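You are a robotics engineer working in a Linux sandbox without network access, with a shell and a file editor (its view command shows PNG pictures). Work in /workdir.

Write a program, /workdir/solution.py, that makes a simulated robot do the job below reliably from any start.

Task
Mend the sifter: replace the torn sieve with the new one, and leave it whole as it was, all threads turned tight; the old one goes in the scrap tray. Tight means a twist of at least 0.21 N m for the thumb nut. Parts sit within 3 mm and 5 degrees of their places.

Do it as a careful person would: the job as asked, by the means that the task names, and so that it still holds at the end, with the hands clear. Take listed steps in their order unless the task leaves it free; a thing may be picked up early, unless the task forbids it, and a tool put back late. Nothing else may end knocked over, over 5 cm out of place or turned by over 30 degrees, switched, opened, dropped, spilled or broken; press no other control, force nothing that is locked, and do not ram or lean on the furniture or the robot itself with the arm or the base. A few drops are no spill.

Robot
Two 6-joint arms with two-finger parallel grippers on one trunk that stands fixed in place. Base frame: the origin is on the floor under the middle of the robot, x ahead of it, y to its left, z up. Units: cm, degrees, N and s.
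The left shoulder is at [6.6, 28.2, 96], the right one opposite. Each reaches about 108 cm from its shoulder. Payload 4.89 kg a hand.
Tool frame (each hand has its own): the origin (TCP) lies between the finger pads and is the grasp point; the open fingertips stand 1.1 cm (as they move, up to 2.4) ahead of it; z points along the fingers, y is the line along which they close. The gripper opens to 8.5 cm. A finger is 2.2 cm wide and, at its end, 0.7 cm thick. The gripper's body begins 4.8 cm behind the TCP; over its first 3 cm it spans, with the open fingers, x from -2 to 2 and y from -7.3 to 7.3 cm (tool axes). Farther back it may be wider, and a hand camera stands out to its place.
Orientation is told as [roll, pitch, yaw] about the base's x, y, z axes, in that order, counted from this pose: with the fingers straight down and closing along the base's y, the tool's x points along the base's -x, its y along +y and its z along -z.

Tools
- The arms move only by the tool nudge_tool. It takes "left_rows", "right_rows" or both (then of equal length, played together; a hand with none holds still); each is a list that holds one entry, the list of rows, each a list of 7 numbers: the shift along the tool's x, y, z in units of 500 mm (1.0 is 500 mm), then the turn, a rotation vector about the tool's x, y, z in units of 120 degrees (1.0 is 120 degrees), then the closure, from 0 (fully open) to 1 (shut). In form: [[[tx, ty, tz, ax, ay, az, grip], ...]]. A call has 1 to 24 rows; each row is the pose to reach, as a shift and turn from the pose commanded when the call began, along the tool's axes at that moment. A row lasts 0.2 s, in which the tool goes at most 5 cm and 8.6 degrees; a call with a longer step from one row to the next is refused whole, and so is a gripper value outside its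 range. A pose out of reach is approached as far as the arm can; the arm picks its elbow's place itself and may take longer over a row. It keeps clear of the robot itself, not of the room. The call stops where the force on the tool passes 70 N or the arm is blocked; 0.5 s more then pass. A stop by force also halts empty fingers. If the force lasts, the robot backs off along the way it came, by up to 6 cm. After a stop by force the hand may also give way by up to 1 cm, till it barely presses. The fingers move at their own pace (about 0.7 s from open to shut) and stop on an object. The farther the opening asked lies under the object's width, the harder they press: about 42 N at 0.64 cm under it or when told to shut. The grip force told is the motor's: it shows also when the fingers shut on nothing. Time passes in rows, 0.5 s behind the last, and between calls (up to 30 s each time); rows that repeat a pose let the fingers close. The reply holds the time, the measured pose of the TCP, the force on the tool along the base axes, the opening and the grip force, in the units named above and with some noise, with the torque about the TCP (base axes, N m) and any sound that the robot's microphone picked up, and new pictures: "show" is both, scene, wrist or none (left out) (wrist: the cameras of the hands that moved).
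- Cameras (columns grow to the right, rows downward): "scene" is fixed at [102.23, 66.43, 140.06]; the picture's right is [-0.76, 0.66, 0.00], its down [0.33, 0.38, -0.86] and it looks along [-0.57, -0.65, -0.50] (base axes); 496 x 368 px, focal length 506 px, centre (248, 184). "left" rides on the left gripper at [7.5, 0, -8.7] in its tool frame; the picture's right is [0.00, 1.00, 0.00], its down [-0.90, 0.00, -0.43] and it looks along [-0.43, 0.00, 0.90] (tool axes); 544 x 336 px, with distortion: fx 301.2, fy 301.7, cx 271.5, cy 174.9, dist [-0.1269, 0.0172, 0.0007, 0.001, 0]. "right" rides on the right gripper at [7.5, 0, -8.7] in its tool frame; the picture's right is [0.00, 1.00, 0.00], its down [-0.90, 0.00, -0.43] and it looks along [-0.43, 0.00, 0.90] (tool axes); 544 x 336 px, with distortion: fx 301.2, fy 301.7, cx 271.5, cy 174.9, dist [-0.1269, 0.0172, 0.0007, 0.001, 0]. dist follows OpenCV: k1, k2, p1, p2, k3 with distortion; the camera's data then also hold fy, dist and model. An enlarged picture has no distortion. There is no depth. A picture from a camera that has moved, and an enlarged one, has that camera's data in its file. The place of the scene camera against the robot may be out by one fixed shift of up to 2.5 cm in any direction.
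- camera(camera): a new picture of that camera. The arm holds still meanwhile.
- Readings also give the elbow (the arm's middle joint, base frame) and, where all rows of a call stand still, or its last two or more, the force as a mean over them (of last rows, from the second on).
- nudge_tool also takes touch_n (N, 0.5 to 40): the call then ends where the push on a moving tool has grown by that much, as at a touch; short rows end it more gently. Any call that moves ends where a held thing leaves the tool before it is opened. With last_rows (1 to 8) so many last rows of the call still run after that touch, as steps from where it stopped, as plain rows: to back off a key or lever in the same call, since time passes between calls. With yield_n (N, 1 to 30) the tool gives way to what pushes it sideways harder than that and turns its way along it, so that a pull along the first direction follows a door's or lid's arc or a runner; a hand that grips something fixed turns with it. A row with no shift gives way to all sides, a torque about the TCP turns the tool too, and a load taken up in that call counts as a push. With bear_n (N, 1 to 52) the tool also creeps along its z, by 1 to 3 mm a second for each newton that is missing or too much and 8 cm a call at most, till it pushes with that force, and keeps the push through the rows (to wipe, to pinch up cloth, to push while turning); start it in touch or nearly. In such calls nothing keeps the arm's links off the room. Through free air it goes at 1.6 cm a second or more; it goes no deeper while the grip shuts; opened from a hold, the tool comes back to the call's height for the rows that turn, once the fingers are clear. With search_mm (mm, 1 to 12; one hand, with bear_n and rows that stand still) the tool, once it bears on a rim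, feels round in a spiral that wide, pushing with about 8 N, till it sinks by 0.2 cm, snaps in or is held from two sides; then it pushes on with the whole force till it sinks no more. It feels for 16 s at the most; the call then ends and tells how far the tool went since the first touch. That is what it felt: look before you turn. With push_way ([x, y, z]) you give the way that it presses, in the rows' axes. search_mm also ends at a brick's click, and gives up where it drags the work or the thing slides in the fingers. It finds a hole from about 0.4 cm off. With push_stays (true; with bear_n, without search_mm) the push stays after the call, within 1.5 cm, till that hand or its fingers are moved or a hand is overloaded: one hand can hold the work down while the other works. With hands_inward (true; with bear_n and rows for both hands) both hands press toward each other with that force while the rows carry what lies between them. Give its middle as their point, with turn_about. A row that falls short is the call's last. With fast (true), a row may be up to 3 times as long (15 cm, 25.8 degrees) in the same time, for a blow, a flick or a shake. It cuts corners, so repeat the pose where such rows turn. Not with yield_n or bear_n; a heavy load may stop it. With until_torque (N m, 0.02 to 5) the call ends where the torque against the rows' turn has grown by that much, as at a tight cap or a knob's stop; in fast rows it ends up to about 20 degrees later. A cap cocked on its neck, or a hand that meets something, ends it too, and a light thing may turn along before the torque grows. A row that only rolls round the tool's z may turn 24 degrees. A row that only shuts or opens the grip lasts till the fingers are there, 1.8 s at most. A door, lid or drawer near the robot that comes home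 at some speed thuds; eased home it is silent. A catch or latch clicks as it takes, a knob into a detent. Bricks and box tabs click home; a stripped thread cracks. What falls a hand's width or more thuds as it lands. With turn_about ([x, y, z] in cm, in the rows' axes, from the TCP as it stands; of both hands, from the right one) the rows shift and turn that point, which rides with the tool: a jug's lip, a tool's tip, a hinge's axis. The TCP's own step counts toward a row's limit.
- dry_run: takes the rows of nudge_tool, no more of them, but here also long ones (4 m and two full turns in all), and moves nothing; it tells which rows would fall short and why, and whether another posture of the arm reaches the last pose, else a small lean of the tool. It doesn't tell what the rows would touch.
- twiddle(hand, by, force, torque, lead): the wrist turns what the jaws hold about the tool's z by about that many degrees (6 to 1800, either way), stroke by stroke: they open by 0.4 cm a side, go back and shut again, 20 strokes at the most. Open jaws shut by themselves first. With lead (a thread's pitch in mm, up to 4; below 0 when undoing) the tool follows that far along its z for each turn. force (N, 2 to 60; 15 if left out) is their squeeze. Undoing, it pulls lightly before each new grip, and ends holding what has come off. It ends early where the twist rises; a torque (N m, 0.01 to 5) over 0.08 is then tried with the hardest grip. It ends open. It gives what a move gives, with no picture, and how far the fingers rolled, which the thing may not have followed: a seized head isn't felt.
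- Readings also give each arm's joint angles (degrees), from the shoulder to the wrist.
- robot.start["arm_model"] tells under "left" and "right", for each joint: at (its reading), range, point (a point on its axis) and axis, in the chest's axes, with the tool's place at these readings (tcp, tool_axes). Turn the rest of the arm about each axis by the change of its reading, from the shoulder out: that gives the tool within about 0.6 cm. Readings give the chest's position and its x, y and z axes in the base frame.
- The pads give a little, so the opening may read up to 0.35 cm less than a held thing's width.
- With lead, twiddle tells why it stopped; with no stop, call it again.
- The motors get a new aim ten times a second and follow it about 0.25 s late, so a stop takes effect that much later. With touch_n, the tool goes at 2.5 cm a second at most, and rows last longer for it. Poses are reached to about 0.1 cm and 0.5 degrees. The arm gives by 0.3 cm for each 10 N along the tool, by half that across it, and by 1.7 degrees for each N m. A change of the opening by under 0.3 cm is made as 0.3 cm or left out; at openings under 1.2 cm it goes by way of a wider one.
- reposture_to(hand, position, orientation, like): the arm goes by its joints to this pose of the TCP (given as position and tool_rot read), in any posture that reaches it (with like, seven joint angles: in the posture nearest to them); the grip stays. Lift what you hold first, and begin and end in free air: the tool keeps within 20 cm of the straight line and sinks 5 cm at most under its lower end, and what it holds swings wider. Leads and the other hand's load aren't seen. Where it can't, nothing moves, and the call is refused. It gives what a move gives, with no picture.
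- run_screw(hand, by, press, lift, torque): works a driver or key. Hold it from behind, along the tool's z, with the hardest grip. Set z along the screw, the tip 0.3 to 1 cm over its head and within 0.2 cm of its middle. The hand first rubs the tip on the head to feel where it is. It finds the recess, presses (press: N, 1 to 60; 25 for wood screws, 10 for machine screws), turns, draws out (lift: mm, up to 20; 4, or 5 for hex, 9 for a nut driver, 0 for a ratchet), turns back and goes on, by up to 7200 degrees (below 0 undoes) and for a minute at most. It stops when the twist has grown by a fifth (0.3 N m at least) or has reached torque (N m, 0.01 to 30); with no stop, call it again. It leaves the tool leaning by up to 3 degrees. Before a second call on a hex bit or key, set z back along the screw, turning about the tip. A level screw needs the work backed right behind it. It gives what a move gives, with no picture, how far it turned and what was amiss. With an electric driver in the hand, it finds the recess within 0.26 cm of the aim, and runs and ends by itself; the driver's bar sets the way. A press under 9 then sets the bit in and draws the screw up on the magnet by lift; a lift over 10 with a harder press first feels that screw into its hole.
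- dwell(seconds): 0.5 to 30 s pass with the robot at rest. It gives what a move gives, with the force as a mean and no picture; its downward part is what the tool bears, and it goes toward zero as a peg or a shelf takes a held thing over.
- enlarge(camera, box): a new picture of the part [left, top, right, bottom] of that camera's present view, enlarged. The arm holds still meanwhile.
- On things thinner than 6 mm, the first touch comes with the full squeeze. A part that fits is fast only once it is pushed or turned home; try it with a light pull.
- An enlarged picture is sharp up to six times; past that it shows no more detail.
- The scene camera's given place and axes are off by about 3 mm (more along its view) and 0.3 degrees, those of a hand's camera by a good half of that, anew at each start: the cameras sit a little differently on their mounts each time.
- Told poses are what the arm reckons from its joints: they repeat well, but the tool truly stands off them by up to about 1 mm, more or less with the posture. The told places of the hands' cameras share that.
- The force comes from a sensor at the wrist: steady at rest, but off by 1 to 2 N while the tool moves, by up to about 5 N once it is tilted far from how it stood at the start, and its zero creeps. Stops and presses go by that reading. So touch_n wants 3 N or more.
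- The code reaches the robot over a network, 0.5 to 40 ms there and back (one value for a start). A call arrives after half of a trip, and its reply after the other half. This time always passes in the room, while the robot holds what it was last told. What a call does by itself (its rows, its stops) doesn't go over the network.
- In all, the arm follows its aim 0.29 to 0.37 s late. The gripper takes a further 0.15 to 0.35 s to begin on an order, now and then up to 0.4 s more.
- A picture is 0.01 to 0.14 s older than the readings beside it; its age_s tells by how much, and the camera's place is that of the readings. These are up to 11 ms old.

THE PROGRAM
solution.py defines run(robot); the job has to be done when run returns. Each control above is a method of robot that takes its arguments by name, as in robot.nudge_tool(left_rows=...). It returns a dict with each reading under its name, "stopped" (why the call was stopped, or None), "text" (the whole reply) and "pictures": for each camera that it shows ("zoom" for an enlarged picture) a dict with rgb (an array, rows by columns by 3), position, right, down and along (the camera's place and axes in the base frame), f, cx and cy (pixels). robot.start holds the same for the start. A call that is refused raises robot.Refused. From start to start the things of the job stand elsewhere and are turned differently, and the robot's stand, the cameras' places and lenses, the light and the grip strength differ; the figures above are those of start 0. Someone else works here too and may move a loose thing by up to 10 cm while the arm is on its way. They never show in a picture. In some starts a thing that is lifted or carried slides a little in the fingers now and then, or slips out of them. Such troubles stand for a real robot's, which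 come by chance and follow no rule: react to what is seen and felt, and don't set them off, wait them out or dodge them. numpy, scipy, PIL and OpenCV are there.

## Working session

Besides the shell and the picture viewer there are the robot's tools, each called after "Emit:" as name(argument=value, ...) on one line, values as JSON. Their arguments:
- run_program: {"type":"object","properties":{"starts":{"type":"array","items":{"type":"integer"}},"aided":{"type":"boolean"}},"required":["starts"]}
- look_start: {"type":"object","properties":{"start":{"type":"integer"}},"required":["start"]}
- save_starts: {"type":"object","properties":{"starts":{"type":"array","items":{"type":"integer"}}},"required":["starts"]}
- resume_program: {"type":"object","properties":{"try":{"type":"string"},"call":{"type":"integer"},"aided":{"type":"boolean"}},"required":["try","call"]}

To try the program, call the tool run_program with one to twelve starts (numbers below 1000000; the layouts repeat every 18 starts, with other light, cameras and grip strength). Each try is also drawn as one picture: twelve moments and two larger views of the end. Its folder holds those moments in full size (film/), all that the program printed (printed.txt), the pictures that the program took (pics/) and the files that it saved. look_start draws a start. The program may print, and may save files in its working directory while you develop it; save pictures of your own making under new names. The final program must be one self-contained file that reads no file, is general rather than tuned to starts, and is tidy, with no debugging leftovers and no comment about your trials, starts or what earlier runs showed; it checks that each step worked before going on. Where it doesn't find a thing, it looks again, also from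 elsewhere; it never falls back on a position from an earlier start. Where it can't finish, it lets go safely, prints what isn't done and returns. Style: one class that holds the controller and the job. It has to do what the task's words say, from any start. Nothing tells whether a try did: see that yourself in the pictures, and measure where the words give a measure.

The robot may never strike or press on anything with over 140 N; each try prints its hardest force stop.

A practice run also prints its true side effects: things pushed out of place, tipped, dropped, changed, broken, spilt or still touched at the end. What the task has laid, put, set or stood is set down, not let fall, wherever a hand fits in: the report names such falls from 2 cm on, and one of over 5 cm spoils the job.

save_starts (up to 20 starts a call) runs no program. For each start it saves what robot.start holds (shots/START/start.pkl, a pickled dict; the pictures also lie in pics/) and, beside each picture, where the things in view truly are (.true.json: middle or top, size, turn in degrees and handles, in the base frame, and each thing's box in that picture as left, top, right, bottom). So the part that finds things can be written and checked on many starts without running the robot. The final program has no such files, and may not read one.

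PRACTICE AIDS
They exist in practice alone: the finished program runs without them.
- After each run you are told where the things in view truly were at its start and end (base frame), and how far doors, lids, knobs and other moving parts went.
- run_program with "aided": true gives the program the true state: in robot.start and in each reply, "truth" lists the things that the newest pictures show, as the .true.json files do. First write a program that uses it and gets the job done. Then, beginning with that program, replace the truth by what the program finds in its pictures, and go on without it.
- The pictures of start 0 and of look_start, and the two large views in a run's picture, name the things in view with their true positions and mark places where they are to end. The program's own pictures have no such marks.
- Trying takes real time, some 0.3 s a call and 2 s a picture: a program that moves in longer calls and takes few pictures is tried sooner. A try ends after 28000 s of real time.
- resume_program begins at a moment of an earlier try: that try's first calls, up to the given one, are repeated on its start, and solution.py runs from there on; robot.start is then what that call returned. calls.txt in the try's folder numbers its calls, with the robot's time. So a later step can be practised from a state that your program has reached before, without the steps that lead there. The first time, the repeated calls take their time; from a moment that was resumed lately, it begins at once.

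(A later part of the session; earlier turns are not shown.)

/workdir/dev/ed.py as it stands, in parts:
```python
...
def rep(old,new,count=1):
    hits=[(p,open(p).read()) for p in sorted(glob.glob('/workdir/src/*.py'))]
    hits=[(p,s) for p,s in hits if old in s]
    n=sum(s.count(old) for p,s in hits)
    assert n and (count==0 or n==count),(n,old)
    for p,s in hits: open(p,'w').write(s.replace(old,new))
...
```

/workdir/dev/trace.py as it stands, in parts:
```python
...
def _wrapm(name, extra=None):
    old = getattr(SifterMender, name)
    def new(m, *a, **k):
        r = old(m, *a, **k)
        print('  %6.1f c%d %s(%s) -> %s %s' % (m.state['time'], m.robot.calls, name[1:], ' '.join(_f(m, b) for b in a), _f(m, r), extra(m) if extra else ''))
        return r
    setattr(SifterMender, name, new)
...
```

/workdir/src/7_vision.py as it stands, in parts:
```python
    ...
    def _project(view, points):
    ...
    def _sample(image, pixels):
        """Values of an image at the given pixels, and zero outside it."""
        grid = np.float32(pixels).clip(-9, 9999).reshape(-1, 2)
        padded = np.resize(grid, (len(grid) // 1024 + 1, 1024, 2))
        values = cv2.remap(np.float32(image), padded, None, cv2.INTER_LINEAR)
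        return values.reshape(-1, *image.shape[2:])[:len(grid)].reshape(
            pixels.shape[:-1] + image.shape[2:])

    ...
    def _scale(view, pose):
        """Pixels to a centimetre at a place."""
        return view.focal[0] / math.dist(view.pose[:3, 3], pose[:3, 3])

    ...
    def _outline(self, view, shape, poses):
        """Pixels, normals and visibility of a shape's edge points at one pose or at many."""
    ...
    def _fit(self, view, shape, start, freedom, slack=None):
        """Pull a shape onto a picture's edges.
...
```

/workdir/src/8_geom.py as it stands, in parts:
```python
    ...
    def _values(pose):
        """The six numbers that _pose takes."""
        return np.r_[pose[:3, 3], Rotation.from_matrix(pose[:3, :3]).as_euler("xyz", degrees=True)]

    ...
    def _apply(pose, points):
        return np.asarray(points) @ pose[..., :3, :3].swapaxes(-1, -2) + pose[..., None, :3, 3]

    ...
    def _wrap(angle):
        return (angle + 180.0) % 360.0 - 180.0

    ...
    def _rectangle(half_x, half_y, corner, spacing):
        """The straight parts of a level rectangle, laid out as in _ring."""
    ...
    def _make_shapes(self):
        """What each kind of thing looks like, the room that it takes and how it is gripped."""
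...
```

View /workdir/runs/012_start100/film.png

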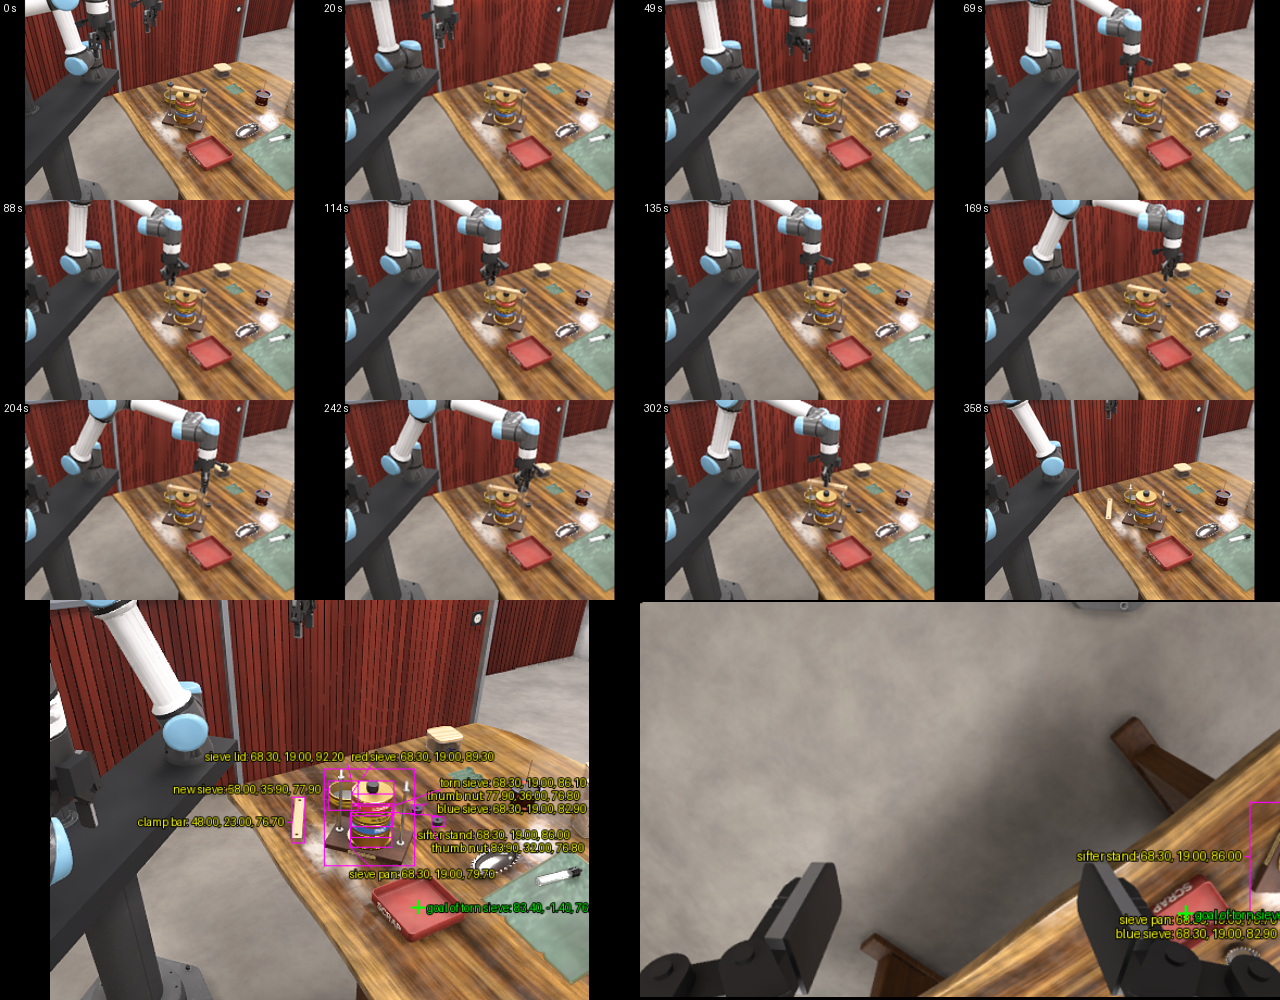

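```bash
cd /workdir && cat > dev/off.py <<'EOF'
import sys,pickle,json,time,numpy as np,cv2,glob,os
sys.path.insert(0,'dev')
from types import SimpleNamespace
ns={}; exec(compile(''.join(open(p).read() for p in sorted(glob.glob('/workdir/src/*.py'))),'sol','exec'),ns)
M=ns['SifterMender']
def mk():
    m=M.__new__(M); m.shapes=m._make_shapes(); return m
m=mk()
def load(run,n):
    d=pickle.load(open(f'/workdir/runs/{run}/v{n:03d}.pkl','rb')); lens=d['pic']
    v=SimpleNamespace(pose=d['pose'],focal=np.array([lens["f"], lens.get("fy", lens["f"])]),centre=np.array([lens["cx"], lens["cy"]]), dist=lens.get("dist", np.zeros(5)),free=d['free'],rgb=lens['rgb'],d=d,n=n)
    if hasattr(m,'_develop'): m._develop(v,lens['rgb'])
    else:
        rgb=lens['rgb'].astype(np.float32)/255
        v.image=rgb/rgb.mean(); v.hsv=cv2.cvtColor(cv2.GaussianBlur(rgb,(0,0),1.2),cv2.COLOR_RGB2HSV); v.hsv[...,0]=m._wrap(v.hsv[...,0])
    return v
def dets(run): return pickle.load(open(f'/workdir/runs/{run}/trace.pkl','rb'))['det']
def draw(view,items,k=1,text=''):
    im=view.rgb.copy(); im[view.free==0]=im[view.free==0]*.6+np.array([0,0,90])
    im=cv2.resize(im,None,fx=k,fy=k,interpolation=cv2.INTER_CUBIC)
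    for shape,pose,q in items:
        px,n,sh=m._outline(view,shape,pose)
        for p in px[sh]: cv2.circle(im,tuple(np.int32((p+.5)*k*16-8)),20,(0,255,0) if q>.7 else (255,0,255),-1,cv2.LINE_AA,4)
        c=m._project(view,pose[:3,3]); cv2.putText(im,'%.2f'%q,tuple(np.int32(c*k)+[8,0]),0,.6,(0,255,255),2)
    cv2.putText(im,text,(5,18),0,.6,(255,255,0),2)
    return im
def grid(ims,cols,name,size=None):
    if size: ims=[cv2.resize(i,None,fx=(s:=min(size[0]/i.shape[1],size[1]/i.shape[0])),fy=s,interpolation=cv2.INTER_AREA) for i in ims]
    h=max(i.shape[0] for i in ims); w=max(i.shape[1] for i in ims)
    W=np.zeros((h*-(-len(ims)//cols),w*cols,3),np.uint8)
    for k,i in enumerate(ims): W[k//cols*h:k//cols*h+i.shape[0],k%cols*w:k%cols*w+i.shape[1]]=i
    cv2.imwrite(name,W[:,:,::-1])
EOF
cat > dev/a1.py <<'EOF'
from off import *
ims=[]
for run,nsel in (('012_start100',(17,19,22,20)),('012_start103',(17,19,21,23,26))):
    D=dets(run)
    for n,sh,near,reach,r in D:
        if n in nsel:
            v=load(run,n); s=m.shapes[sh]
            p,q=m._fit(v,s,near,(1,1,0,0,0,0),0.8)
            print(run,n,sh,v.rgb.shape,round(m._scale(v,near),1),np.round(m._values(p),2),q,[ (np.round(m._values(a)[:2],2),round(b,2)) for a,b in r], np.round(m._sample(v.hsv,m._project(v,p[:3,3]+s.probes)),2)[::3].tolist())
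            ims.append(draw(v,[(s,p,q)],1,f'{n} {sh}'))
grid(ims,3,'pics/a1.png',(660,500))
print(v.d['truth'])
EOF
python dev/a1.py; cut -c1-200 runs/012_start103/printed.txt | grep -v "turn(\|swing_back\|is_caught\|close_on" | tail -62
```

```text
012_start100 17 bar (336, 544, 3) 19.3 [68.35 19.05 95.1   0.    0.   -5.08] 0.6804123711340206 [(array([68.39, 19.04]), np.float64(0.68)), (array([67.34, 19.12]), np.float64(0.59)), (array([69.32, 18.97]), np.float64(0.56))] [[32.970001220703125, 0.3199999928474426, 0.9300000071525574], [32.81999969482422, 0.3199999928474426, 0.9399999976158142]]
012_start100 19 lid (333, 544, 3) 25.3 [68.22 19.05 93.7   0.    0.   -5.08] 0.17073170731707318 [] [[3.119999885559082, 0.05000000074505806, 0.46000000834465027], [-8.479999542236328, 0.03999999910593033, 0.4300000071525574], [11.649999618530273, 0.07000000029802322, 0.47999998927116394]]
012_start100 20 bare rod (333, 544, 3) 74.8 [60.39 19.67 96.    0.    0.   -5.08] 0.7540983606557377 [(array([60.35, 19.66]), np.float64(0.75))] [[20.889999389648438, 0.03999999910593033, 0.5]]
012_start100 22 lid (333, 544, 3) 26.7 [68.24 19.11 93.7   0.    0.   -4.28] 0.34523809523809523 [] [[4.380000114440918, 0.07000000029802322, 0.33000001311302185], [-13.710000038146973, 0.03999999910593033, 0.27000001072883606], [-1.8799999952316284, 0.05000000074505806, 0.3199999928474426]]
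012_start103 17 bar (336, 544, 3) 19.2 [ 69.77  -1.15  95.1    0.     0.   -80.13] 0.8144329896907216 [(array([69.76, -1.14]), np.float64(0.87)), (array([69.95, -2.17]), np.float64(0.64)), (array([69.57, -0.11]), np.float64(0.56))] [[32.689998626708984, 0.3400000035762787, 0.8999999761581421], [32.77000045776367, 0.3499999940395355, 0.8700000047683716]]
012_start103 19 lid (333, 544, 3) 25.1 [ 69.73  -1.06  93.7    0.     0.   -80.13] 0.4810126582278481 [(array([69.76, -1.03]), np.float64(0.59))] [[-136.07000732421875, 0.05000000074505806, 0.4699999988079071], [-135.5, 0.05000000074505806, 0.3799999952316284], [-142.38999938964844, 0.05000000074505806, 0.46000000834465027]]
012_start103 21 sieve (333, 544, 3) 23.4 [ 69.77  -1.11  91.3    0.     0.   -80.13] 0.6324786324786325 [(array([69.77, -1.12]), np.float64(0.62))] [[-172.69000244140625, 0.019999999552965164, 0.7400000095367432], [-163.63999938964844, 0.019999999552965164, 0.7400000095367432], [-175.88999938964844, 0.019999999552965164, 0.8100000023841858]]
012_start103 23 torn sieve (333, 544, 3) 24.9 [ 69.9   -0.97  88.1    0.     0.   -80.13] 0.3819444444444444 [] [[38.75, 0.1899999976158142, 0.6899999976158142], [39.54999923706055, 0.20999999344348907, 0.6000000238418579], [39.709999084472656, 0.1899999976158142, 0.6899999976158142]]
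012_start103 26 torn sieve (333, 544, 3) 25.1 [ 70.07  -0.91  88.1    0.     0.   -78.53] 0.3125 [] [[39.459999084472656, 0.1899999976158142, 0.6100000143051147], [39.2400016784668, 0.2199999988079071, 0.5400000214576721], [47.13999938964844, 0.07000000029802322, 0.75]]
[{'name': 'sifter stand', 'centre': [69.8, -1.2, 86.0], 'size': [20.0, 13.0, 20.0], 'yaw': -79.0, 'tilt': 0, 'foot_top_z': [76.0, 96.0]}, {'name': 'sieve pan', 'centre': [69.8, -1.1, 79.7], 'size': [10.0, 10.0, 3.9], 'yaw': -80.0, 'tilt': 0, 'foot_top_z': [77.8, 81.7]}, {'name': 'blue sieve', 'centre': [69.8, -1.1, 82.9], 'size': [10.0, 10.0, 3.9], 'yaw': -80.0, 'tilt': 0, 'foot_top_z': [81.0, 84.9]}, {'name': 'new sieve', 'centre': [54.5, 25.2, 77.9], 'size': [10.0, 10.0, 3.9], 'yaw': 78.0, 'tilt': 0, 'foot_top_z': [76.0, 79.9]}, {'name': 'red sieve', 'centre': [74.2, 35.8, 77.9], 'size': [10.0, 10.0, 3.9], 'yaw': -40.0, 'tilt': 0, 'foot_top_z': [76.0, 79.9]}, {'name': 'sieve lid', 'centre': [90.0, 29.2, 77.5], 'size': [10.1, 10.1, 3.0], 'yaw': -59.0, 'tilt': 0, 'foot_top_z': [76.0, 79.0]}, {'name': 'clamp bar', 'centre': [73.1, 25.0, 76.7], 'size': [19.0, 2.6, 1.4], 'yaw': 165.0, 'tilt': 0, 'foot_top_z': [76.0, 77.4]}, {'name': 'thumb nut', 'centre': [54.0, 9.0, 76.8], 'size': [3.0, 3.0, 1.6], 'yaw': -4.0, 'tilt': 0, 'foot_top_z': [76.0, 77.6]}, {'name': 'thumb nut', 'centre': [67.9, 18.1, 76.8], 'size': [3.0, 3.0, 1.6], 'yaw': 7.0, 'tilt': 0, 'foot_top_z': [76.0, 77.6]}, {'name': 'torn sieve', 'centre': [69.8, -1.1, 86.1], 'size': [10.0, 10.0, 3.9], 'yaw': -80.0, 'tilt': 0, 'foot_top_z': [84.2, 88.1]}, {'name': 'scrap tray', 'top': [90.5, -15.6, 76.4], 'size': [14.0, 14.0], 'yaw': -45.0}, {'name': 'scrap tray', 'centre': [90.5, -15.6, 77.5], 'size': [15.0, 15.0, 3.0], 'yaw': -45.0, 'tilt': 0, 'foot_top_z':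 [76.0, 79.0]}, {'name': 'oval steel dish', 'centre': [106.3, 5.1, 76.8], 'size': [15.1, 7.0, 1.7], 'yaw': 53.0, 'tilt': 0, 'foot_top_z': [76.0, 77.7]}]
    49.2 c28 detect(view12 nut <68.14 6.97 96.70|0.0 0.0 -178.8> 1.00) -> ((<68.40 7.05 96.70|0.0 0.0 -178.8>,0.93)) 
    49.2 c28 calibrate(first nut) -> None [ 0.028  0.079  0.02  -0.118  0.024 -0.027]
    50.9 c30 detect(view13 nut <68.14 6.97 96.70|0.0 0.0 -178.8> 1.50) -> ((<68.26 7.02 96.70|0.0 0.0 -178.8>,0.89)) 
    54.3 c32 lower(<68.26 7.02 97.90|0.0 0.0 -178.8>) -> -0.10 <68.26 7.10 97.80|-0.3 -0.1 -178.9> F[-0.2, -0.2, 0.2] T0.02 w4.64/0
   142.3 c75 lift() -> None <68.26 7.06 100.53|0.0 -0.2 140.8> F[0.0, 0.2, -0.8] T0.03 w2.94/17
   145.2 GAUGE first nut <-0.14 0.02 0.17|-0.0 -1.4 -0.0> q1.00/1.00 w2.94
   154.1 c80 lower(<53.89 9.12 78.63|0.0 1.4 140.0> 0.80 1.20) -> 0.17 <53.89 9.08 78.80|-0.3 1.3 139.7> F[0.0, -0.3, 0.5] T0.01 w2.94/21
   154.1 c80 set_down(<54.00 9.00 77.60|0.0 0.0 140.0>) -> 0.17 <53.89 9.08 78.80|-0.3 1.3 139.7> F[0.0, -0.3, 0.5] T0.01 w2.94/21
Done: unscrew the first nut
   169.3 c86 detect(view15 nut <70.86 -8.96 96.70|0.0 0.0 171.1> 1.50) -> ((<71.26 -8.65 96.70|0.0 0.0 171.1>,0.91)) 
   172.7 c88 lower(<71.26 -8.65 97.90|0.0 0.0 171.1>) -> -0.03 <71.27 -8.61 97.87|-0.3 0.1 170.9> F[0.1, 0.0, -0.1] T0.03 w4.61/0
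   271.0 c136 lift() -> None <71.22 -8.65 100.58|0.1 -0.3 131.3> F[-0.2, -0.1, 0.0] T0.01 w2.91/18
   274.8 GAUGE second nut <-0.33 0.04 0.09|-0.1 -1.4 -0.0> q1.00/1.00 w2.91
   283.2 c141 lower(<67.75 18.26 78.70|0.1 1.4 140.0> 0.80 1.20) -> 0.14 <67.73 18.23 78.84|0.4 1.3 140.0> F[0.2, -0.7, 1.0] T0.03 w2.91/17
   283.2 c141 set_down(<68.00 18.00 77.60|0.0 0.0 140.0>) -> 0.14 <67.73 18.23 78.84|0.4 1.3 140.0> F[0.2, -0.7, 1.0] T0.03 w2.91/17
Done: unscrew the second nut
   290.5 c146 detect(view17 bar <69.49 -1.08 95.10|0.0 0.0 -80.1> 1.50) -> ((<69.76 -1.14 95.10|0.0 0.0 -79.8>,0.87),(<69.95 -2.17 95.10|0.0 0.0 -79.7>,0.64),(<69.57 -0.11 95.10|0.0 0.0 -79.7>,0.56)) 
   294.4 c148 lower(<69.76 -1.14 96.40|0.0 0.0 100.2>) -> 0.00 <69.75 -1.11 96.40|-0.0 -0.1 100.2> F[-0.2, -0.3, 0.4] T0.03 w4.64/0
   300.7 c152 lift() -> None <69.76 -1.12 100.42|-0.0 -0.1 100.2> F[0.2, -0.2, -0.7] T0.02 w2.59/23
   305.8 GAUGE clamp bar <0.10 0.02 -0.04|-0.1 -0.3 -0.0> q0.90/0.90 w2.59
   313.4 c157 lower(<73.09 25.00 78.74|-0.1 -0.3 -15.0> 0.80 1.20) -> -0.07 <73.13 24.98 78.67|0.0 -0.1 -14.8> F[0.3, -0.2, -0.1] T0.04 w2.59/23
   313.4 c157 set_down(<73.00 25.00 77.40|0.0 0.0 165.0>) -> -0.07 <73.13 24.98 78.67|0.0 -0.1 -14.8> F[0.3, -0.2, -0.1] T0.04 w2.59/23
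Done: take off the clamp bar
   320.9 c162 detect(view19 lid <69.49 -1.08 93.70|0.0 0.0 -80.1> 1.50) -> ((<69.76 -1.03 93.70|0.0 0.0 -80.1>,0.59)) 
   325.5 c164 lower(<69.76 -1.03 94.70|0.0 0.0 -80.1>) -> -0.03 <69.75 -1.07 94.67|-0.1 0.0 -80.2> F[-0.1, -0.2, 0.2] T0.04 w4.83/0
   331.6 c168 lift() -> None <69.78 -1.03 101.65|0.0 -0.1 -80.3> F[-0.1, -0.2, -1.2] T0.01 w3.01/25
   336.0 GAUGE lid <0.37 -0.05 -0.40|0.1 -0.3 0.0> q0.95/0.95 w3.01
   343.4 c173 lower(<89.86 29.34 80.41|-0.1 0.3 -60.0> 0.80 1.20) -> -0.40 <89.92 29.35 80.01|0.0 0.1 -59.9> F[0.0, -0.2, 0.9] T0.03 w3.01/25
   343.4 c173 set_down(<90.00 29.00 79.00|0.0 0.0 -60.0>) -> -0.40 <89.92 29.35 80.01|0.0 0.1 -59.9> F[0.0, -0.2, 0.9] T0.03 w3.01/25
Done: take off the lid
   350.4 c178 detect(view21 sieve <69.49 -1.08 91.30|0.0 0.0 -80.1> 1.50) -> ((<69.77 -1.12 91.30|0.0 0.0 -80.1>,0.62)) 
   356.1 c180 lower(<74.55 -0.29 91.85|0.0 0.0 -80.1>) -> 0.00 <74.56 -0.32 91.85|0.3 -0.2 -80.2> F[-0.2, -0.2, 0.9] T0.04 w2.50/0
   362.5 c184 lift() -> None <74.60 -0.33 102.15|0.1 0.1 -80.2> F[-0.1, 0.0, -1.0] T0.03 w0.38/35
   367.1 GAUGE upper sieve <-0.18 0.08 -0.17|0.2 0.6 -0.0> q0.62/0.72 w0.38
   375.0 c189 lower(<77.20 39.54 80.61|-0.2 -0.6 -40.0> 0.80 1.20) -> -0.16 <77.24 39.47 80.45|-0.3 -0.5 -40.2> F[0.5, -0.5, 0.8] T0.05 w0.38/35
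   375.0 c189 set_down(<74.00 36.00 79.90|0.0 0.0 -40.0>) -> -0.16 <77.24 39.47 80.45|-0.3 -0.5 -40.2> F[0.5, -0.5, 0.8] T0.05 w0.38/35
Done: take off the upper sieve
   388.1 c196 detect(view23 torn sieve <69.49 -1.08 88.10|0.0 0.0 -80.1> 1.50) -> () 
   389.8 c198 detect(view24 bare rod <68.12 6.80 96.00|0.0 0.0 -80.1> 1.00) -> ((<68.68 6.84 96.00|0.0 0.0 -80.1>,0.82)) 
   391.9 c200 detect(view25 bare rod <70.86 -8.96 96.00|0.0 0.0 -80.1> 1.00) -> ((<71.86 -8.87 96.00|0.0 0.0 -80.1>,0.93)) 
   391.9 c200 set_stand(<70.27 -1.01 0.00|0.0 0.0 -78.5>) -> None 
   393.7 c202 detect(view26 torn sieve <70.27 -1.01 88.10|0.0 0.0 -78.5> 1.50) -> () 
   395.2 c204 detect(view27 torn sieve <70.27 -1.01 79.90|0.0 0.0 -78.5> 16) -> ((<69.40 -1.98 79.90|0.0 0.0 -78.5>,0.56)) 
   395.2 c204 search(torn sieve) -> None 
   402.2 c207 detect(view28 torn sieve <69.40 -1.98 79.90|0.0 0.0 -78.5> 1.00) -> () 
   404.7 c209 detect(view29 torn sieve <69.40 -1.98 79.90|0.0 0.0 -78.5> 1.00) -> () 
   407.8 c211 detect(view30 torn sieve <69.40 -1.98 79.90|0.0 0.0 -78.5> 1.00) -> () 
   411.9 c213 detect(view31 torn sieve <69.40 -1.98 79.90|0.0 0.0 -78.5> 1.00) -> () 
   414.9 c215 detect(view32 torn sieve <69.40 -1.98 79.90|0.0 0.0 -78.5> 1.00) -> () 
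   417.4 c217 detect(view33 torn sieve <69.40 -1.98 79.90|0.0 0.0 -78.5> 1.00) -> () 
Trying again to put the torn sieve in the tray: the torn sieve shows in too few pictures
   417.4 c217 reserve(torn sieve (left,right)) -> None 
Trying again to put the torn sieve in the tray: no grip suits the torn sieve and its spot
   417.4 c217 reserve(torn sieve (left,right)) -> None 
Trying again to put the torn sieve in the tray: no grip suits the torn sieve and its spot
   417.4 c217 reserve(torn sieve (left,right)) -> None 
Trying again to put the torn sieve in the tray: no grip suits the torn sieve and its spot
   417.4 c217 reserve(torn sieve (left,right)) -> None 
Trying again to put the torn sieve in the tray: no grip suits the torn sieve and its spot
   417.4 c217 reserve(torn sieve (left,right)) -> None 
Trying again to put the torn sieve in the tray: no grip suits the torn sieve and its spot
Giving up: could not put the torn sieve in the tray. Not done: put the torn sieve in the tray; put on the new sieve; put on the upper sieve; put on the lid; put on the clamp bar; screw the first nut t
```

View /workdir/pics/a1.png

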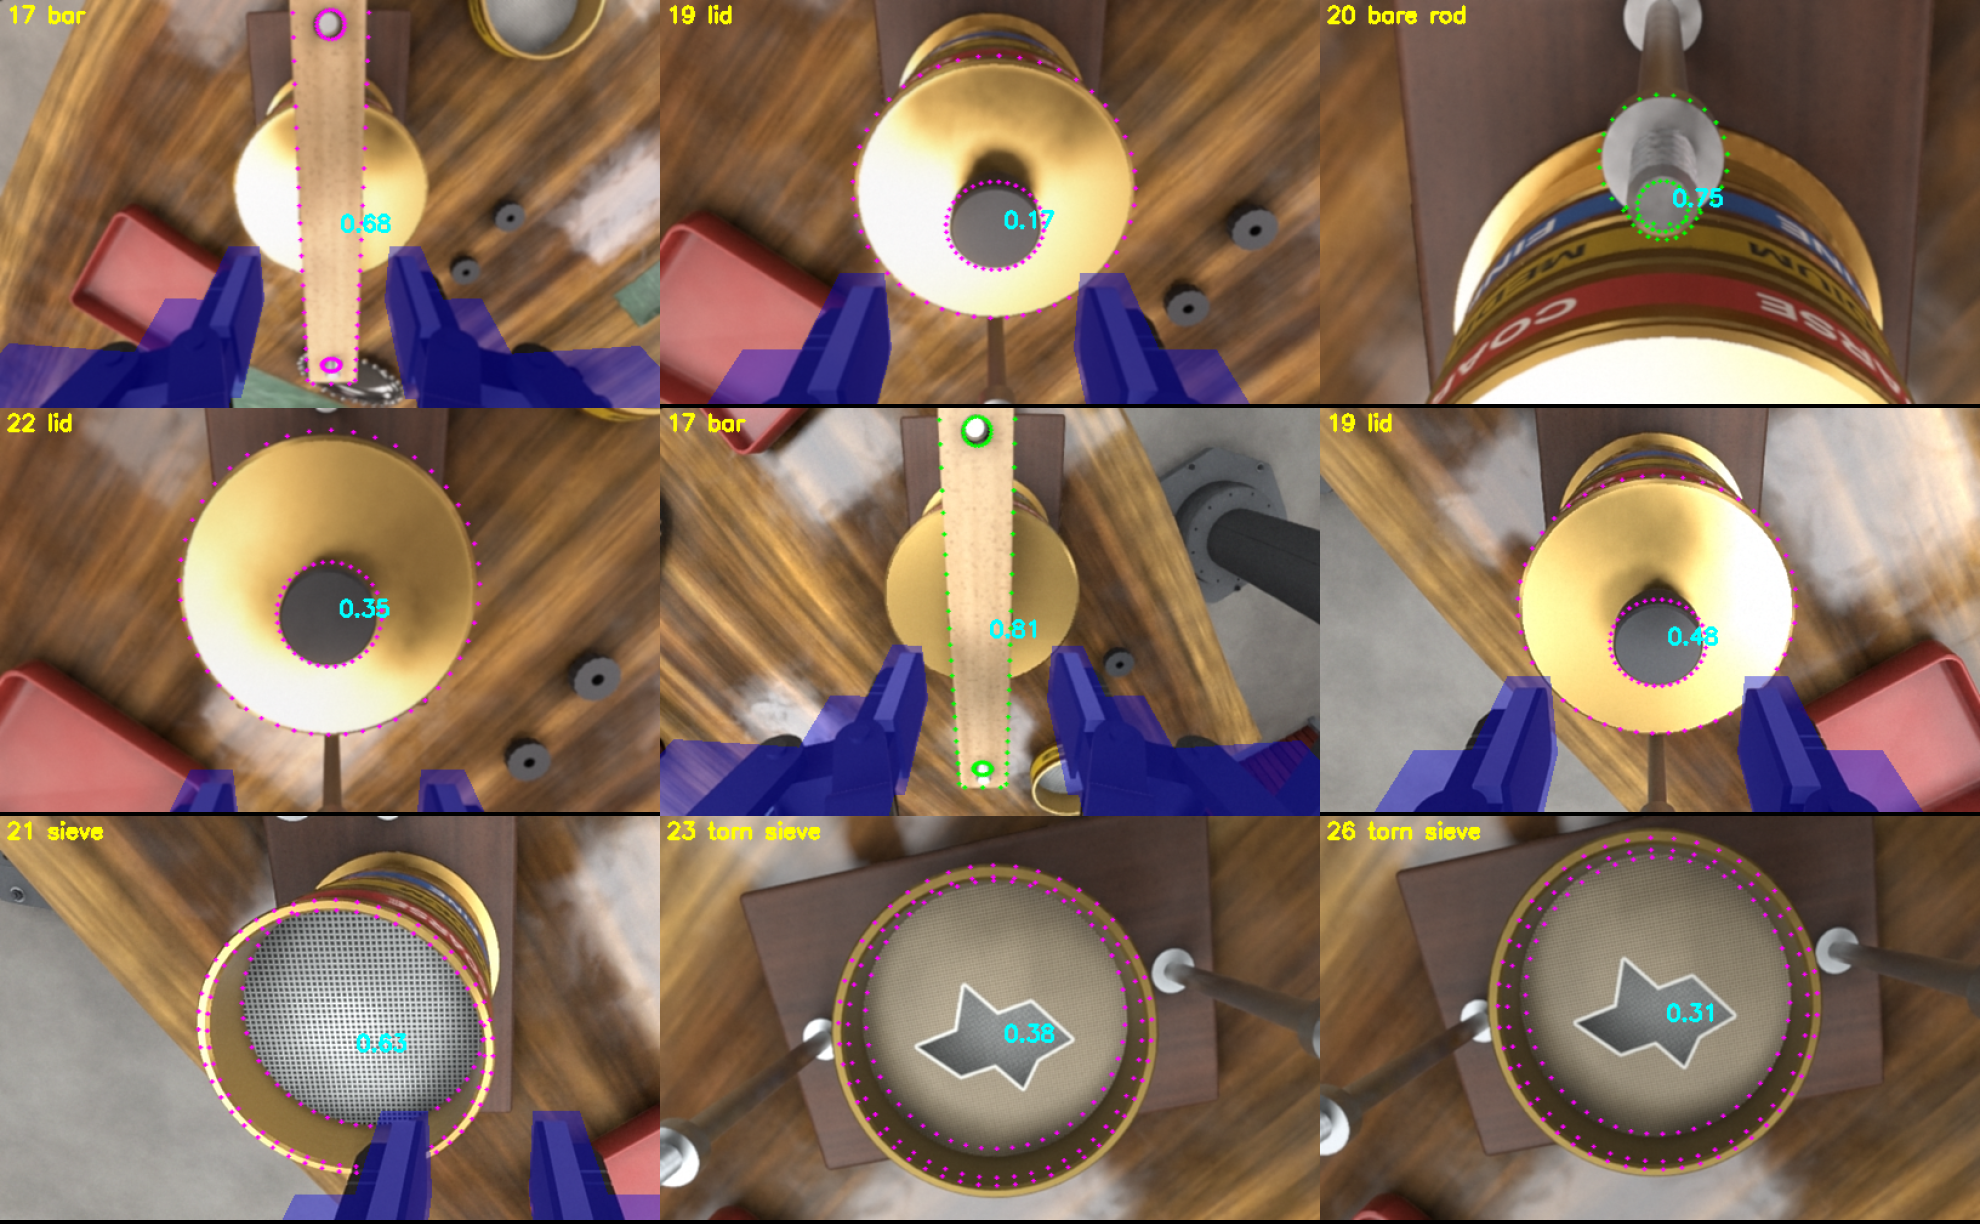

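```bash
cd /workdir && cat > dev/a2.py <<'EOF'
from off import *
import copy
def sub(s,edges):
    t=copy.copy(s); t.edges=np.concatenate(edges,axis=1); return t
R=m._ring
parts={'nut':[('top',[R(1.5,0,72)])],'lid':[('knob',[R(1.5,0,72)]),('disc',[R(5.05,-2.1,96)])],'sieve':[('out',[R(5,0,96)]),('in',[R(4.7,0,96)]),('mesh',[R(4.7,-3,96,facing=-1)])],'bare rod':[('col',[R(.8,-2.3,48)])],'bar':[('rect',[m._rectangle(9.5,1.3,.3,.4)])]}
parts['torn sieve']=parts['sieve']
for run in ('012_start100','012_start103'):
    for n,sh,near,reach,r in dets(run):
        if reach>2 or sh not in parts: continue
        v=load(run,n); s=m.shapes[sh]
        p0=r[0][0] if r else m._fit(v,s,near,(1,1,0,0,0,0),0.8)[0]
        out=[]
        for name,e in parts[sh]:
            p,q=m._fit(v,sub(s,e),p0,(1,1,1,0,0,2 if sh=='bar' else 0),0.25)
            p,q=m._fit(v,sub(s,e),p,(3,3,3,0,0,2 if sh=='bar' else 0),0.1)
            d0,d1=(np.linalg.norm(m._apply(a,e[0][0]).mean(0)-v.pose[:3,3]) for a in (p0,p))
            out.append('%s dz %.2f d %.1f %.1f%% q%.2f'%(name,p[2,3]-p0[2,3],d0,100*(d1/d0-1),q))
        print(run[-3:],n,v.d['arm'][0],int(v.d['cal']),sh,' | '.join(out))
EOF
python dev/a2.py
```

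```text
100 6 l 0 nut top dz 0.23 d 15.7 -1.6% q0.97
100 7 l 0 nut top dz 0.53 d 15.5 -3.7% q0.74
100 8 l 0 nut top dz 0.24 d 22.0 -1.1% q1.00
100 9 l 0 nut top dz 0.21 d 17.6 -1.4% q1.00
100 10 l 0 nut top dz 0.25 d 18.1 -1.7% q0.99
100 11 l 0 nut top dz 0.30 d 23.1 -1.4% q0.97
100 12 l 0 nut top dz 0.21 d 15.8 -1.4% q0.99
100 13 l 1 nut top dz -0.00 d 14.4 -0.0% q0.96
100 15 l 1 nut top dz -0.01 d 14.3 0.0% q0.97
100 17 l 1 bar rect dz -0.02 d 15.5 -0.3% q0.95
100 19 l 1 lid knob dz -0.77 d 16.8 5.4% q0.94 | disc dz -0.40 d 18.7 2.3% q0.84
100 20 l 1 bare rod col dz -0.88 d 16.1 5.6% q0.81
100 21 l 1 bare rod col dz -0.96 d 17.5 6.2% q0.83
100 22 l 1 lid knob dz -0.18 d 15.5 1.3% q0.89 | disc dz -0.39 d 17.5 2.3% q0.92
103 6 l 0 nut top dz 0.10 d 15.7 -0.7% q1.00
103 7 l 0 nut top dz 0.58 d 15.3 -4.1% q0.83
103 8 l 0 nut top dz 0.10 d 22.1 -0.5% q1.00
103 9 l 0 nut top dz 0.16 d 17.7 -1.0% q1.00
103 10 l 0 nut top dz 0.06 d 18.0 -0.4% q0.99
103 11 l 0 nut top dz 0.03 d 23.0 -0.1% q0.97
103 12 l 0 nut top dz 0.06 d 15.5 -0.4% q0.96
103 13 l 1 nut top dz 0.13 d 14.2 -1.1% q0.96
103 15 l 1 nut top dz 0.11 d 14.2 -0.9% q0.94
103 17 l 1 bar rect dz -0.10 d 15.7 0.9% q0.98
103 19 l 1 lid knob dz -0.11 d 17.1 0.9% q0.86 | disc dz -0.22 d 19.0 1.4% q0.83
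103 21 l 1 sieve out dz 0.07 d 19.8 -0.3% q0.94 | in dz 0.27 d 19.8 -1.4% q0.99 | mesh dz -0.31 d 22.5 1.5% q0.63
103 23 r 0 torn sieve out dz 0.31 d 21.3 -1.4% q0.75 | in dz 1.06 d 21.3 -4.8% q1.00 | mesh dz 0.48 d 24.3 -1.9% q1.00
103 24 r 0 bare rod col dz -0.08 d 16.6 0.5% q0.81
103 25 r 0 bare rod col dz -0.06 d 18.2 0.4% q0.83
103 26 r 0 torn sieve out dz -0.22 d 21.2 1.1% q1.00 | in dz 0.35 d 21.2 -1.5% q0.53 | mesh dz 0.49 d 24.2 -2.0% q1.00
103 28 r 0 torn sieve out dz -0.05 d 29.6 0.2% q0.21 | in dz -0.05 d 29.6 0.2% q0.32 | mesh dz -0.45 d 32.6 1.4% q0.40
103 29 r 0 torn sieve out dz 0.54 d 30.8 -1.5% q0.29 | in dz 0.85 d 30.8 -2.7% q0.34 | mesh dz 0.40 d 33.6 -1.2% q0.21
103 30 r 0 torn sieve out dz 0.87 d 30.9 -2.5% q0.41 | in dz -0.04 d 30.9 0.1% q0.22 | mesh dz -0.33 d 33.8 1.1% q0.16
103 31 r 0 torn sieve out dz -0.49 d 30.7 1.7% q0.47 | in dz 0.33 d 30.7 -1.0% q0.54 | mesh dz 0.43 d 33.6 -1.4% q0.41
103 32 r 0 torn sieve out dz 0.27 d 30.2 -0.9% q0.38 | in dz -0.88 d 30.2 2.9% q0.41 | mesh dz 0.11 d 33.1 -0.2% q0.39
103 33 r 0 torn sieve out dz 0.16 d 29.4 -0.5% q0.58 | in dz 0.02 d 29.4 -0.0% q0.51 | mesh dz 0.29 d 32.3 -0.9% q0.45
```

```bash
cd /workdir && cat > dev/a3.py <<'EOF'
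from off import *
ims=[]
def polar(v,c,r0,r1):
    a=np.linspace(0,2*np.pi,900); r=np.arange(r0,r1,0.008)
    P=np.stack([c[0]+r[:,None]*np.cos(a),c[1]+r[:,None]*np.sin(a),np.full((len(r),len(a)),c[2])],-1)
    im=cv2.remap(v.rgb,np.float32(m._project(v,P)),None,cv2.INTER_CUBIC)
    for t in np.arange(np.ceil(r0*10)/10,r1,0.1):
        y=int(round((t-r0)/.008))
        for x in range(0,900,100): im[y:y+1,x:x+(20 if round(t*10)%5==0 else 8)]=(0,255,255)
    cv2.putText(im,'%d r from %.1f z %.1f'%(v.n,r0,c[2]),(30,14),0,.5,(255,0,255),1)
    return im
for run,n,c,r0,r1 in (('012_start100',22,(68.3,19.05,91.6),4.3,5.5),('012_start100',22,(68.3,19.05,93.7),1.0,2.0),('012_start100',19,(68.3,19.05,91.6),4.3,5.5),('012_start100',19,(68.3,19.05,93.7),1.0,2.0),('012_start103',19,(69.77,-1.1,91.6),4.3,5.5),('012_start103',19,(69.77,-1.1,93.7),1.0,2.0),('012_start103',21,(69.77,-1.1,91.3),4.2,5.5),('012_start103',22,(0,0,0),4.2,5.5),('012_start103',23,(70.1,-1.0,88.1),4.2,5.5),('012_start103',26,(70.1,-1.0,88.1),4.2,5.5)):
    v=load(run,n)
    if c[2]==0: c=(v.d['hand']@np.linalg.inv(v.d['grip']))[:3,3]
    ims.append(polar(v,c,r0,r1))
grid(ims,2,'pics/a1.png')
EOF
python dev/a3.py
```

```text
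(no output)
```

View /workdir/pics/a1.png

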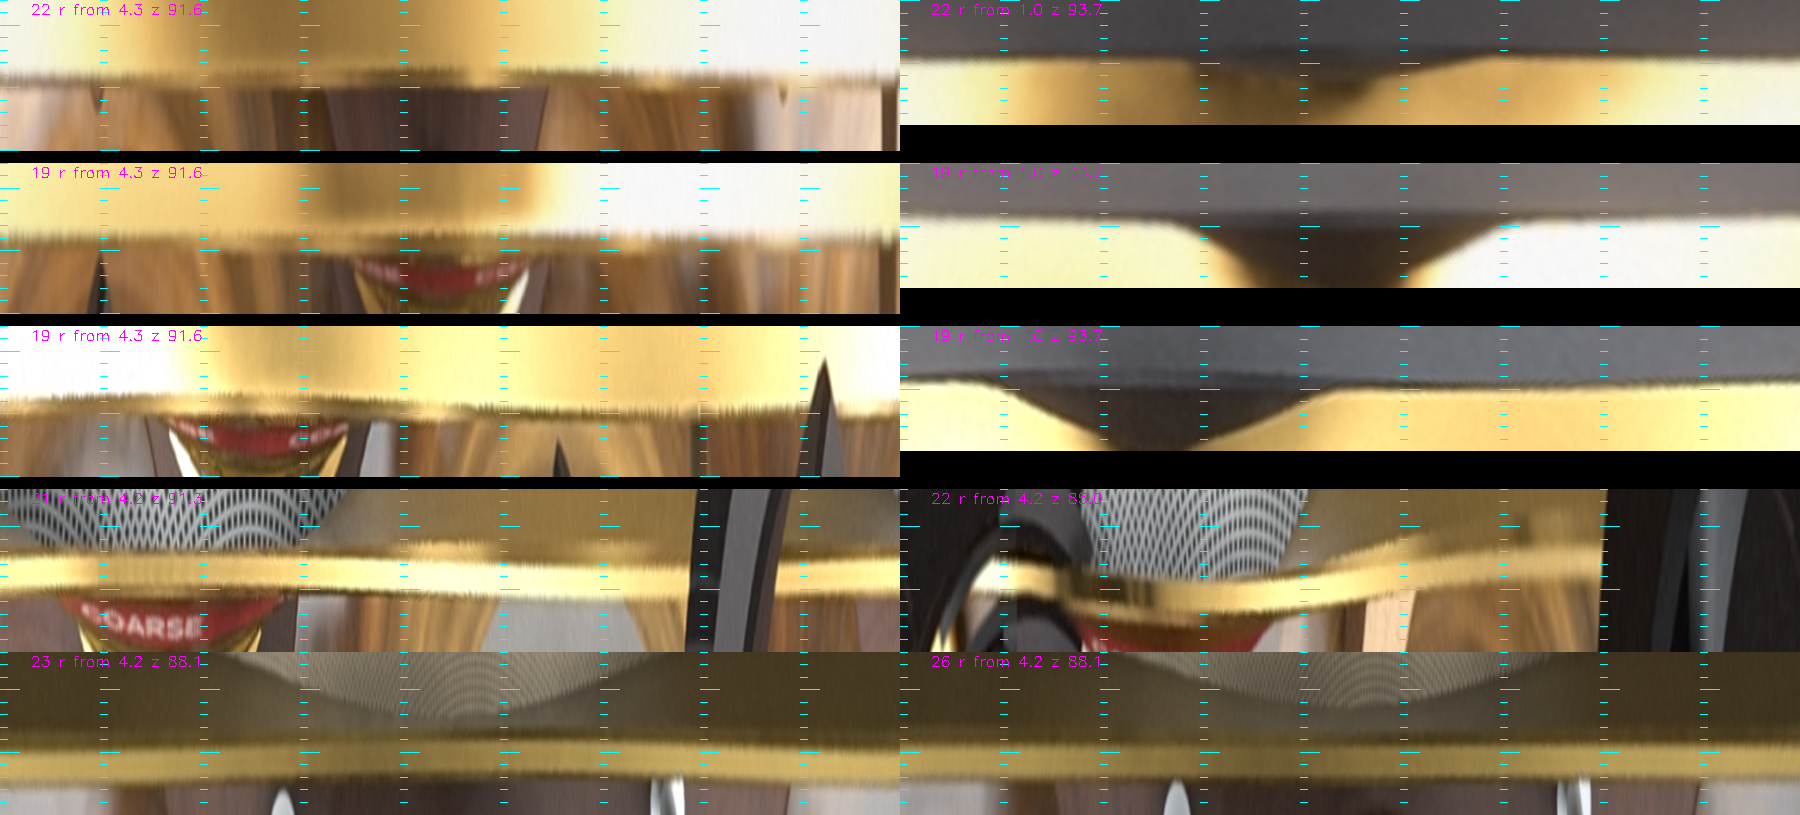

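```bash
cd /workdir && awk '/Done: unscrew the first/,/Done: unscrew the second/' runs/012_start103/printed.txt | grep -v swing_back | sed 's/second nut//; s/<0.00 0.00 1.20|0.0 0.0 0.0>//' | cut -c1-130; python - <<'EOF'
import pickle
for n in (6,13,15,17,19):
    d=pickle.load(open(f'runs/012_start103/v{n:03d}.pkl','rb'))
    print(n,[(t['name'],t.get('centre'),t['yaw']) for t in d['truth'] if t['name'] in('thumb nut','sifter stand','clamp bar')])
EOF
```

```text
Done: unscrew the first nut
   169.3 c86 detect(view15 nut <70.86 -8.96 96.70|0.0 0.0 171.1> 1.50) -> ((<71.26 -8.65 96.70|0.0 0.0 171.1>,0.91)) 
   172.7 c88 lower(<71.26 -8.65 97.90|0.0 0.0 171.1>) -> -0.03 <71.27 -8.61 97.87|-0.3 0.1 170.9> F[0.1, 0.0, -0.1] T0.03 w4.61/0
   175.3 c90 close_on( 0.00) -> None <71.27 -8.64 97.90|-0.3 0.2 170.9> F[-0.2, -2.2, 0.0] T0.04 w2.94/37
   178.7 c91 turn(  320.00) -> False <71.29 -8.63 98.00|0.0 0.0 130.8> F[-0.6, -1.1, -0.2] T0.01 w2.91/38
   181.6 c93 is_caught(0.08) -> True <71.31 -8.61 98.02|0.0 0.0 130.7> F[-0.2, 0.9, -9.0] T0.05 w2.91/38
   187.4 c95 turn(  -319.58) -> False <71.27 -8.68 98.41|-0.2 0.2 171.4> F[0.0, 0.2, 0.0] T0.02 w4.13/0
   190.3 c97 close_on( 2.60) -> None <71.27 -8.65 98.02|0.0 -0.3 171.3> F[-0.1, -0.3, 0.0] T0.03 w2.94/17
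   193.7 c98 turn(  320.00) -> False <71.23 -8.66 98.12|0.1 -0.1 131.2> F[-0.9, -0.8, -0.2] T0.0 w2.94/17
   196.5 c100 is_caught(0.08) -> True <71.29 -8.63 98.17|0.1 -0.1 131.1> F[-0.5, 1.0, -8.2] T0.04 w2.94/17
   202.7 c102 turn(  -319.98) -> False <71.31 -8.65 98.46|-0.2 -0.3 171.1> F[0.0, 0.0, 0.1] T0.03 w4.16/0
   205.1 c104 close_on( 2.60) -> None <71.23 -8.68 98.15|0.1 0.3 171.2> F[0.1, -0.2, 0.0] T0.01 w3.01/18
   208.5 c105 turn(  320.00) -> False <71.11 -8.67 98.26|-0.1 0.2 131.0> F[-3.7, -1.4, 1.2] T-0.01 w3.01/18
   209.9 c106 is_caught(0.08) -> True <71.23 -8.68 98.29|-0.1 0.2 131.1> F[-1.2, -1.6, -6.0] T0.06 w3.01/18
   215.6 c108 turn(  -319.88) -> False <71.21 -8.60 98.45|0.3 0.2 171.1> F[0.6, 0.1, -0.2] T0.01 w4.13/0
   217.8 c110 close_on( 2.60) -> None <71.19 -8.77 98.26|-0.1 0.1 171.2> F[-1.2, -3.3, 0.3] T0.05 w2.91/17
   221.2 c111 turn(  320.00) -> False <71.20 -8.75 98.38|0.1 0.0 131.2> F[-3.0, -1.7, 0.3] T-0.01 w2.91/17
   224.1 c113 is_caught(0.08) -> True <71.27 -8.68 98.46|-0.1 0.1 131.4> F[-0.6, 0.5, -7.5] T0.05 w2.91/17
   229.8 c115 turn(  -320.28) -> False <71.27 -8.68 98.72|0.0 -0.2 170.7> F[0.0, 0.0, 0.0] T0.03 w4.16/0
   232.4 c117 close_on( 2.60) -> None <71.23 -8.80 98.37|0.1 0.4 171.3> F[0.3, -4.9, 0.5] T0.03 w2.94/18
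   235.8 c118 turn(  320.00) -> False <71.19 -8.82 98.46|0.0 0.3 131.2> F[-0.5, -4.4, 0.4] T0.0 w2.94/17
   238.8 c120 is_caught(0.08) -> True <71.21 -8.67 98.60|0.0 0.2 131.4> F[-0.9, 0.5, -8.1] T0.04 w2.94/18
   244.8 c122 turn(  -320.18) -> False <71.25 -8.64 98.85|0.0 0.3 170.9> F[0.2, -0.4, 0.2] T0.02 w4.19/0
   247.9 c124 close_on( 2.60) -> None <71.21 -8.82 98.55|0.2 -0.1 171.5> F[-0.5, -4.8, -0.1] T0.01 w3.01/18
   251.3 c125 turn(  320.00) -> False <71.21 -8.82 98.64|0.1 0.1 131.2> F[-0.8, -5.4, 0.2] T0.0 w3.01/18
   254.1 c127 is_caught(0.08) -> True <71.30 -8.64 98.81|0.2 0.0 131.5> F[-1.1, -1.5, -5.9] T0.06 w3.01/18
   259.5 c129 turn(  -320.38) -> False <71.27 -8.68 98.98|-0.1 0.0 170.9> F[-0.1, -0.3, -0.2] T0.03 w4.19/0
   262.1 c131 close_on( 2.60) -> None <71.20 -8.88 98.65|0.2 0.1 171.0> F[0.3, -5.7, 0.8] T0.02 w2.91/18
   265.5 c132 turn(  320.00) -> False <71.12 -8.84 98.73|0.4 -0.2 131.2> F[-0.8, -4.2, 0.1] T0.02 w2.91/18
   268.4 c134 is_caught(0.08) -> False <71.21 -8.65 99.04|0.1 -0.3 131.3> F[-0.4, 0.1, -0.3] T0.02 w2.91/17
   271.0 c136 lift() -> None <71.22 -8.65 100.58|0.1 -0.3 131.3> F[-0.2, -0.1, 0.0] T0.01 w2.91/18
   274.8 GAUGE  <-0.33 0.04 0.09|-0.1 -1.4 -0.0> q1.00/1.00 w2.91
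   283.2 c141 lower(<67.75 18.26 78.70|0.1 1.4 140.0> 0.80 1.20) -> 0.14 <67.73 18.23 78.84|0.4 1.3 140.0> F[0.2, -0.7, 1.0] T0.03
   283.2 c141 set_down(<68.00 18.00 77.60|0.0 0.0 140.0>) -> 0.14 <67.73 18.23 78.84|0.4 1.3 140.0> F[0.2, -0.7, 1.0] T0.03 w2.91/
Done: unscrew the 
6 [('sifter stand', [69.8, -0.8, 86.0], -80.0), ('clamp bar', [69.8, -0.8, 94.4], -80.0), ('thumb nut', [68.3, 7.0, 95.9], -80.0), ('thumb nut', [71.2, -8.7, 95.9], -80.0)]
13 [('sifter stand', [69.8, -0.8, 86.0], -80.0), ('clamp bar', [69.8, -0.8, 94.4], -80.0), ('thumb nut', [68.3, 7.0, 95.9], -80.0), ('thumb nut', [71.2, -8.7, 95.9], -80.0)]
15 [('sifter stand', [69.8, -0.8, 86.0], -79.0), ('clamp bar', [69.8, -0.8, 94.4], -79.0), ('thumb nut', [54.0, 9.0, 76.8], -4.0), ('thumb nut', [71.3, -8.6, 95.9], -79.0)]
17 [('sifter stand', [69.8, -1.2, 86.0], -79.0), ('clamp bar', [69.8, -1.1, 94.4], -79.0), ('thumb nut', [54.0, 9.0, 76.8], -4.0), ('thumb nut', [67.9, 18.1, 76.8], 7.0)]
19 [('sifter stand', [69.8, -1.2, 86.0], -79.0), ('clamp bar', [73.1, 25.0, 76.7], 165.0), ('thumb nut', [54.0, 9.0, 76.8], -4.0), ('thumb nut', [67.9, 18.1, 76.8], 7.0)]
```

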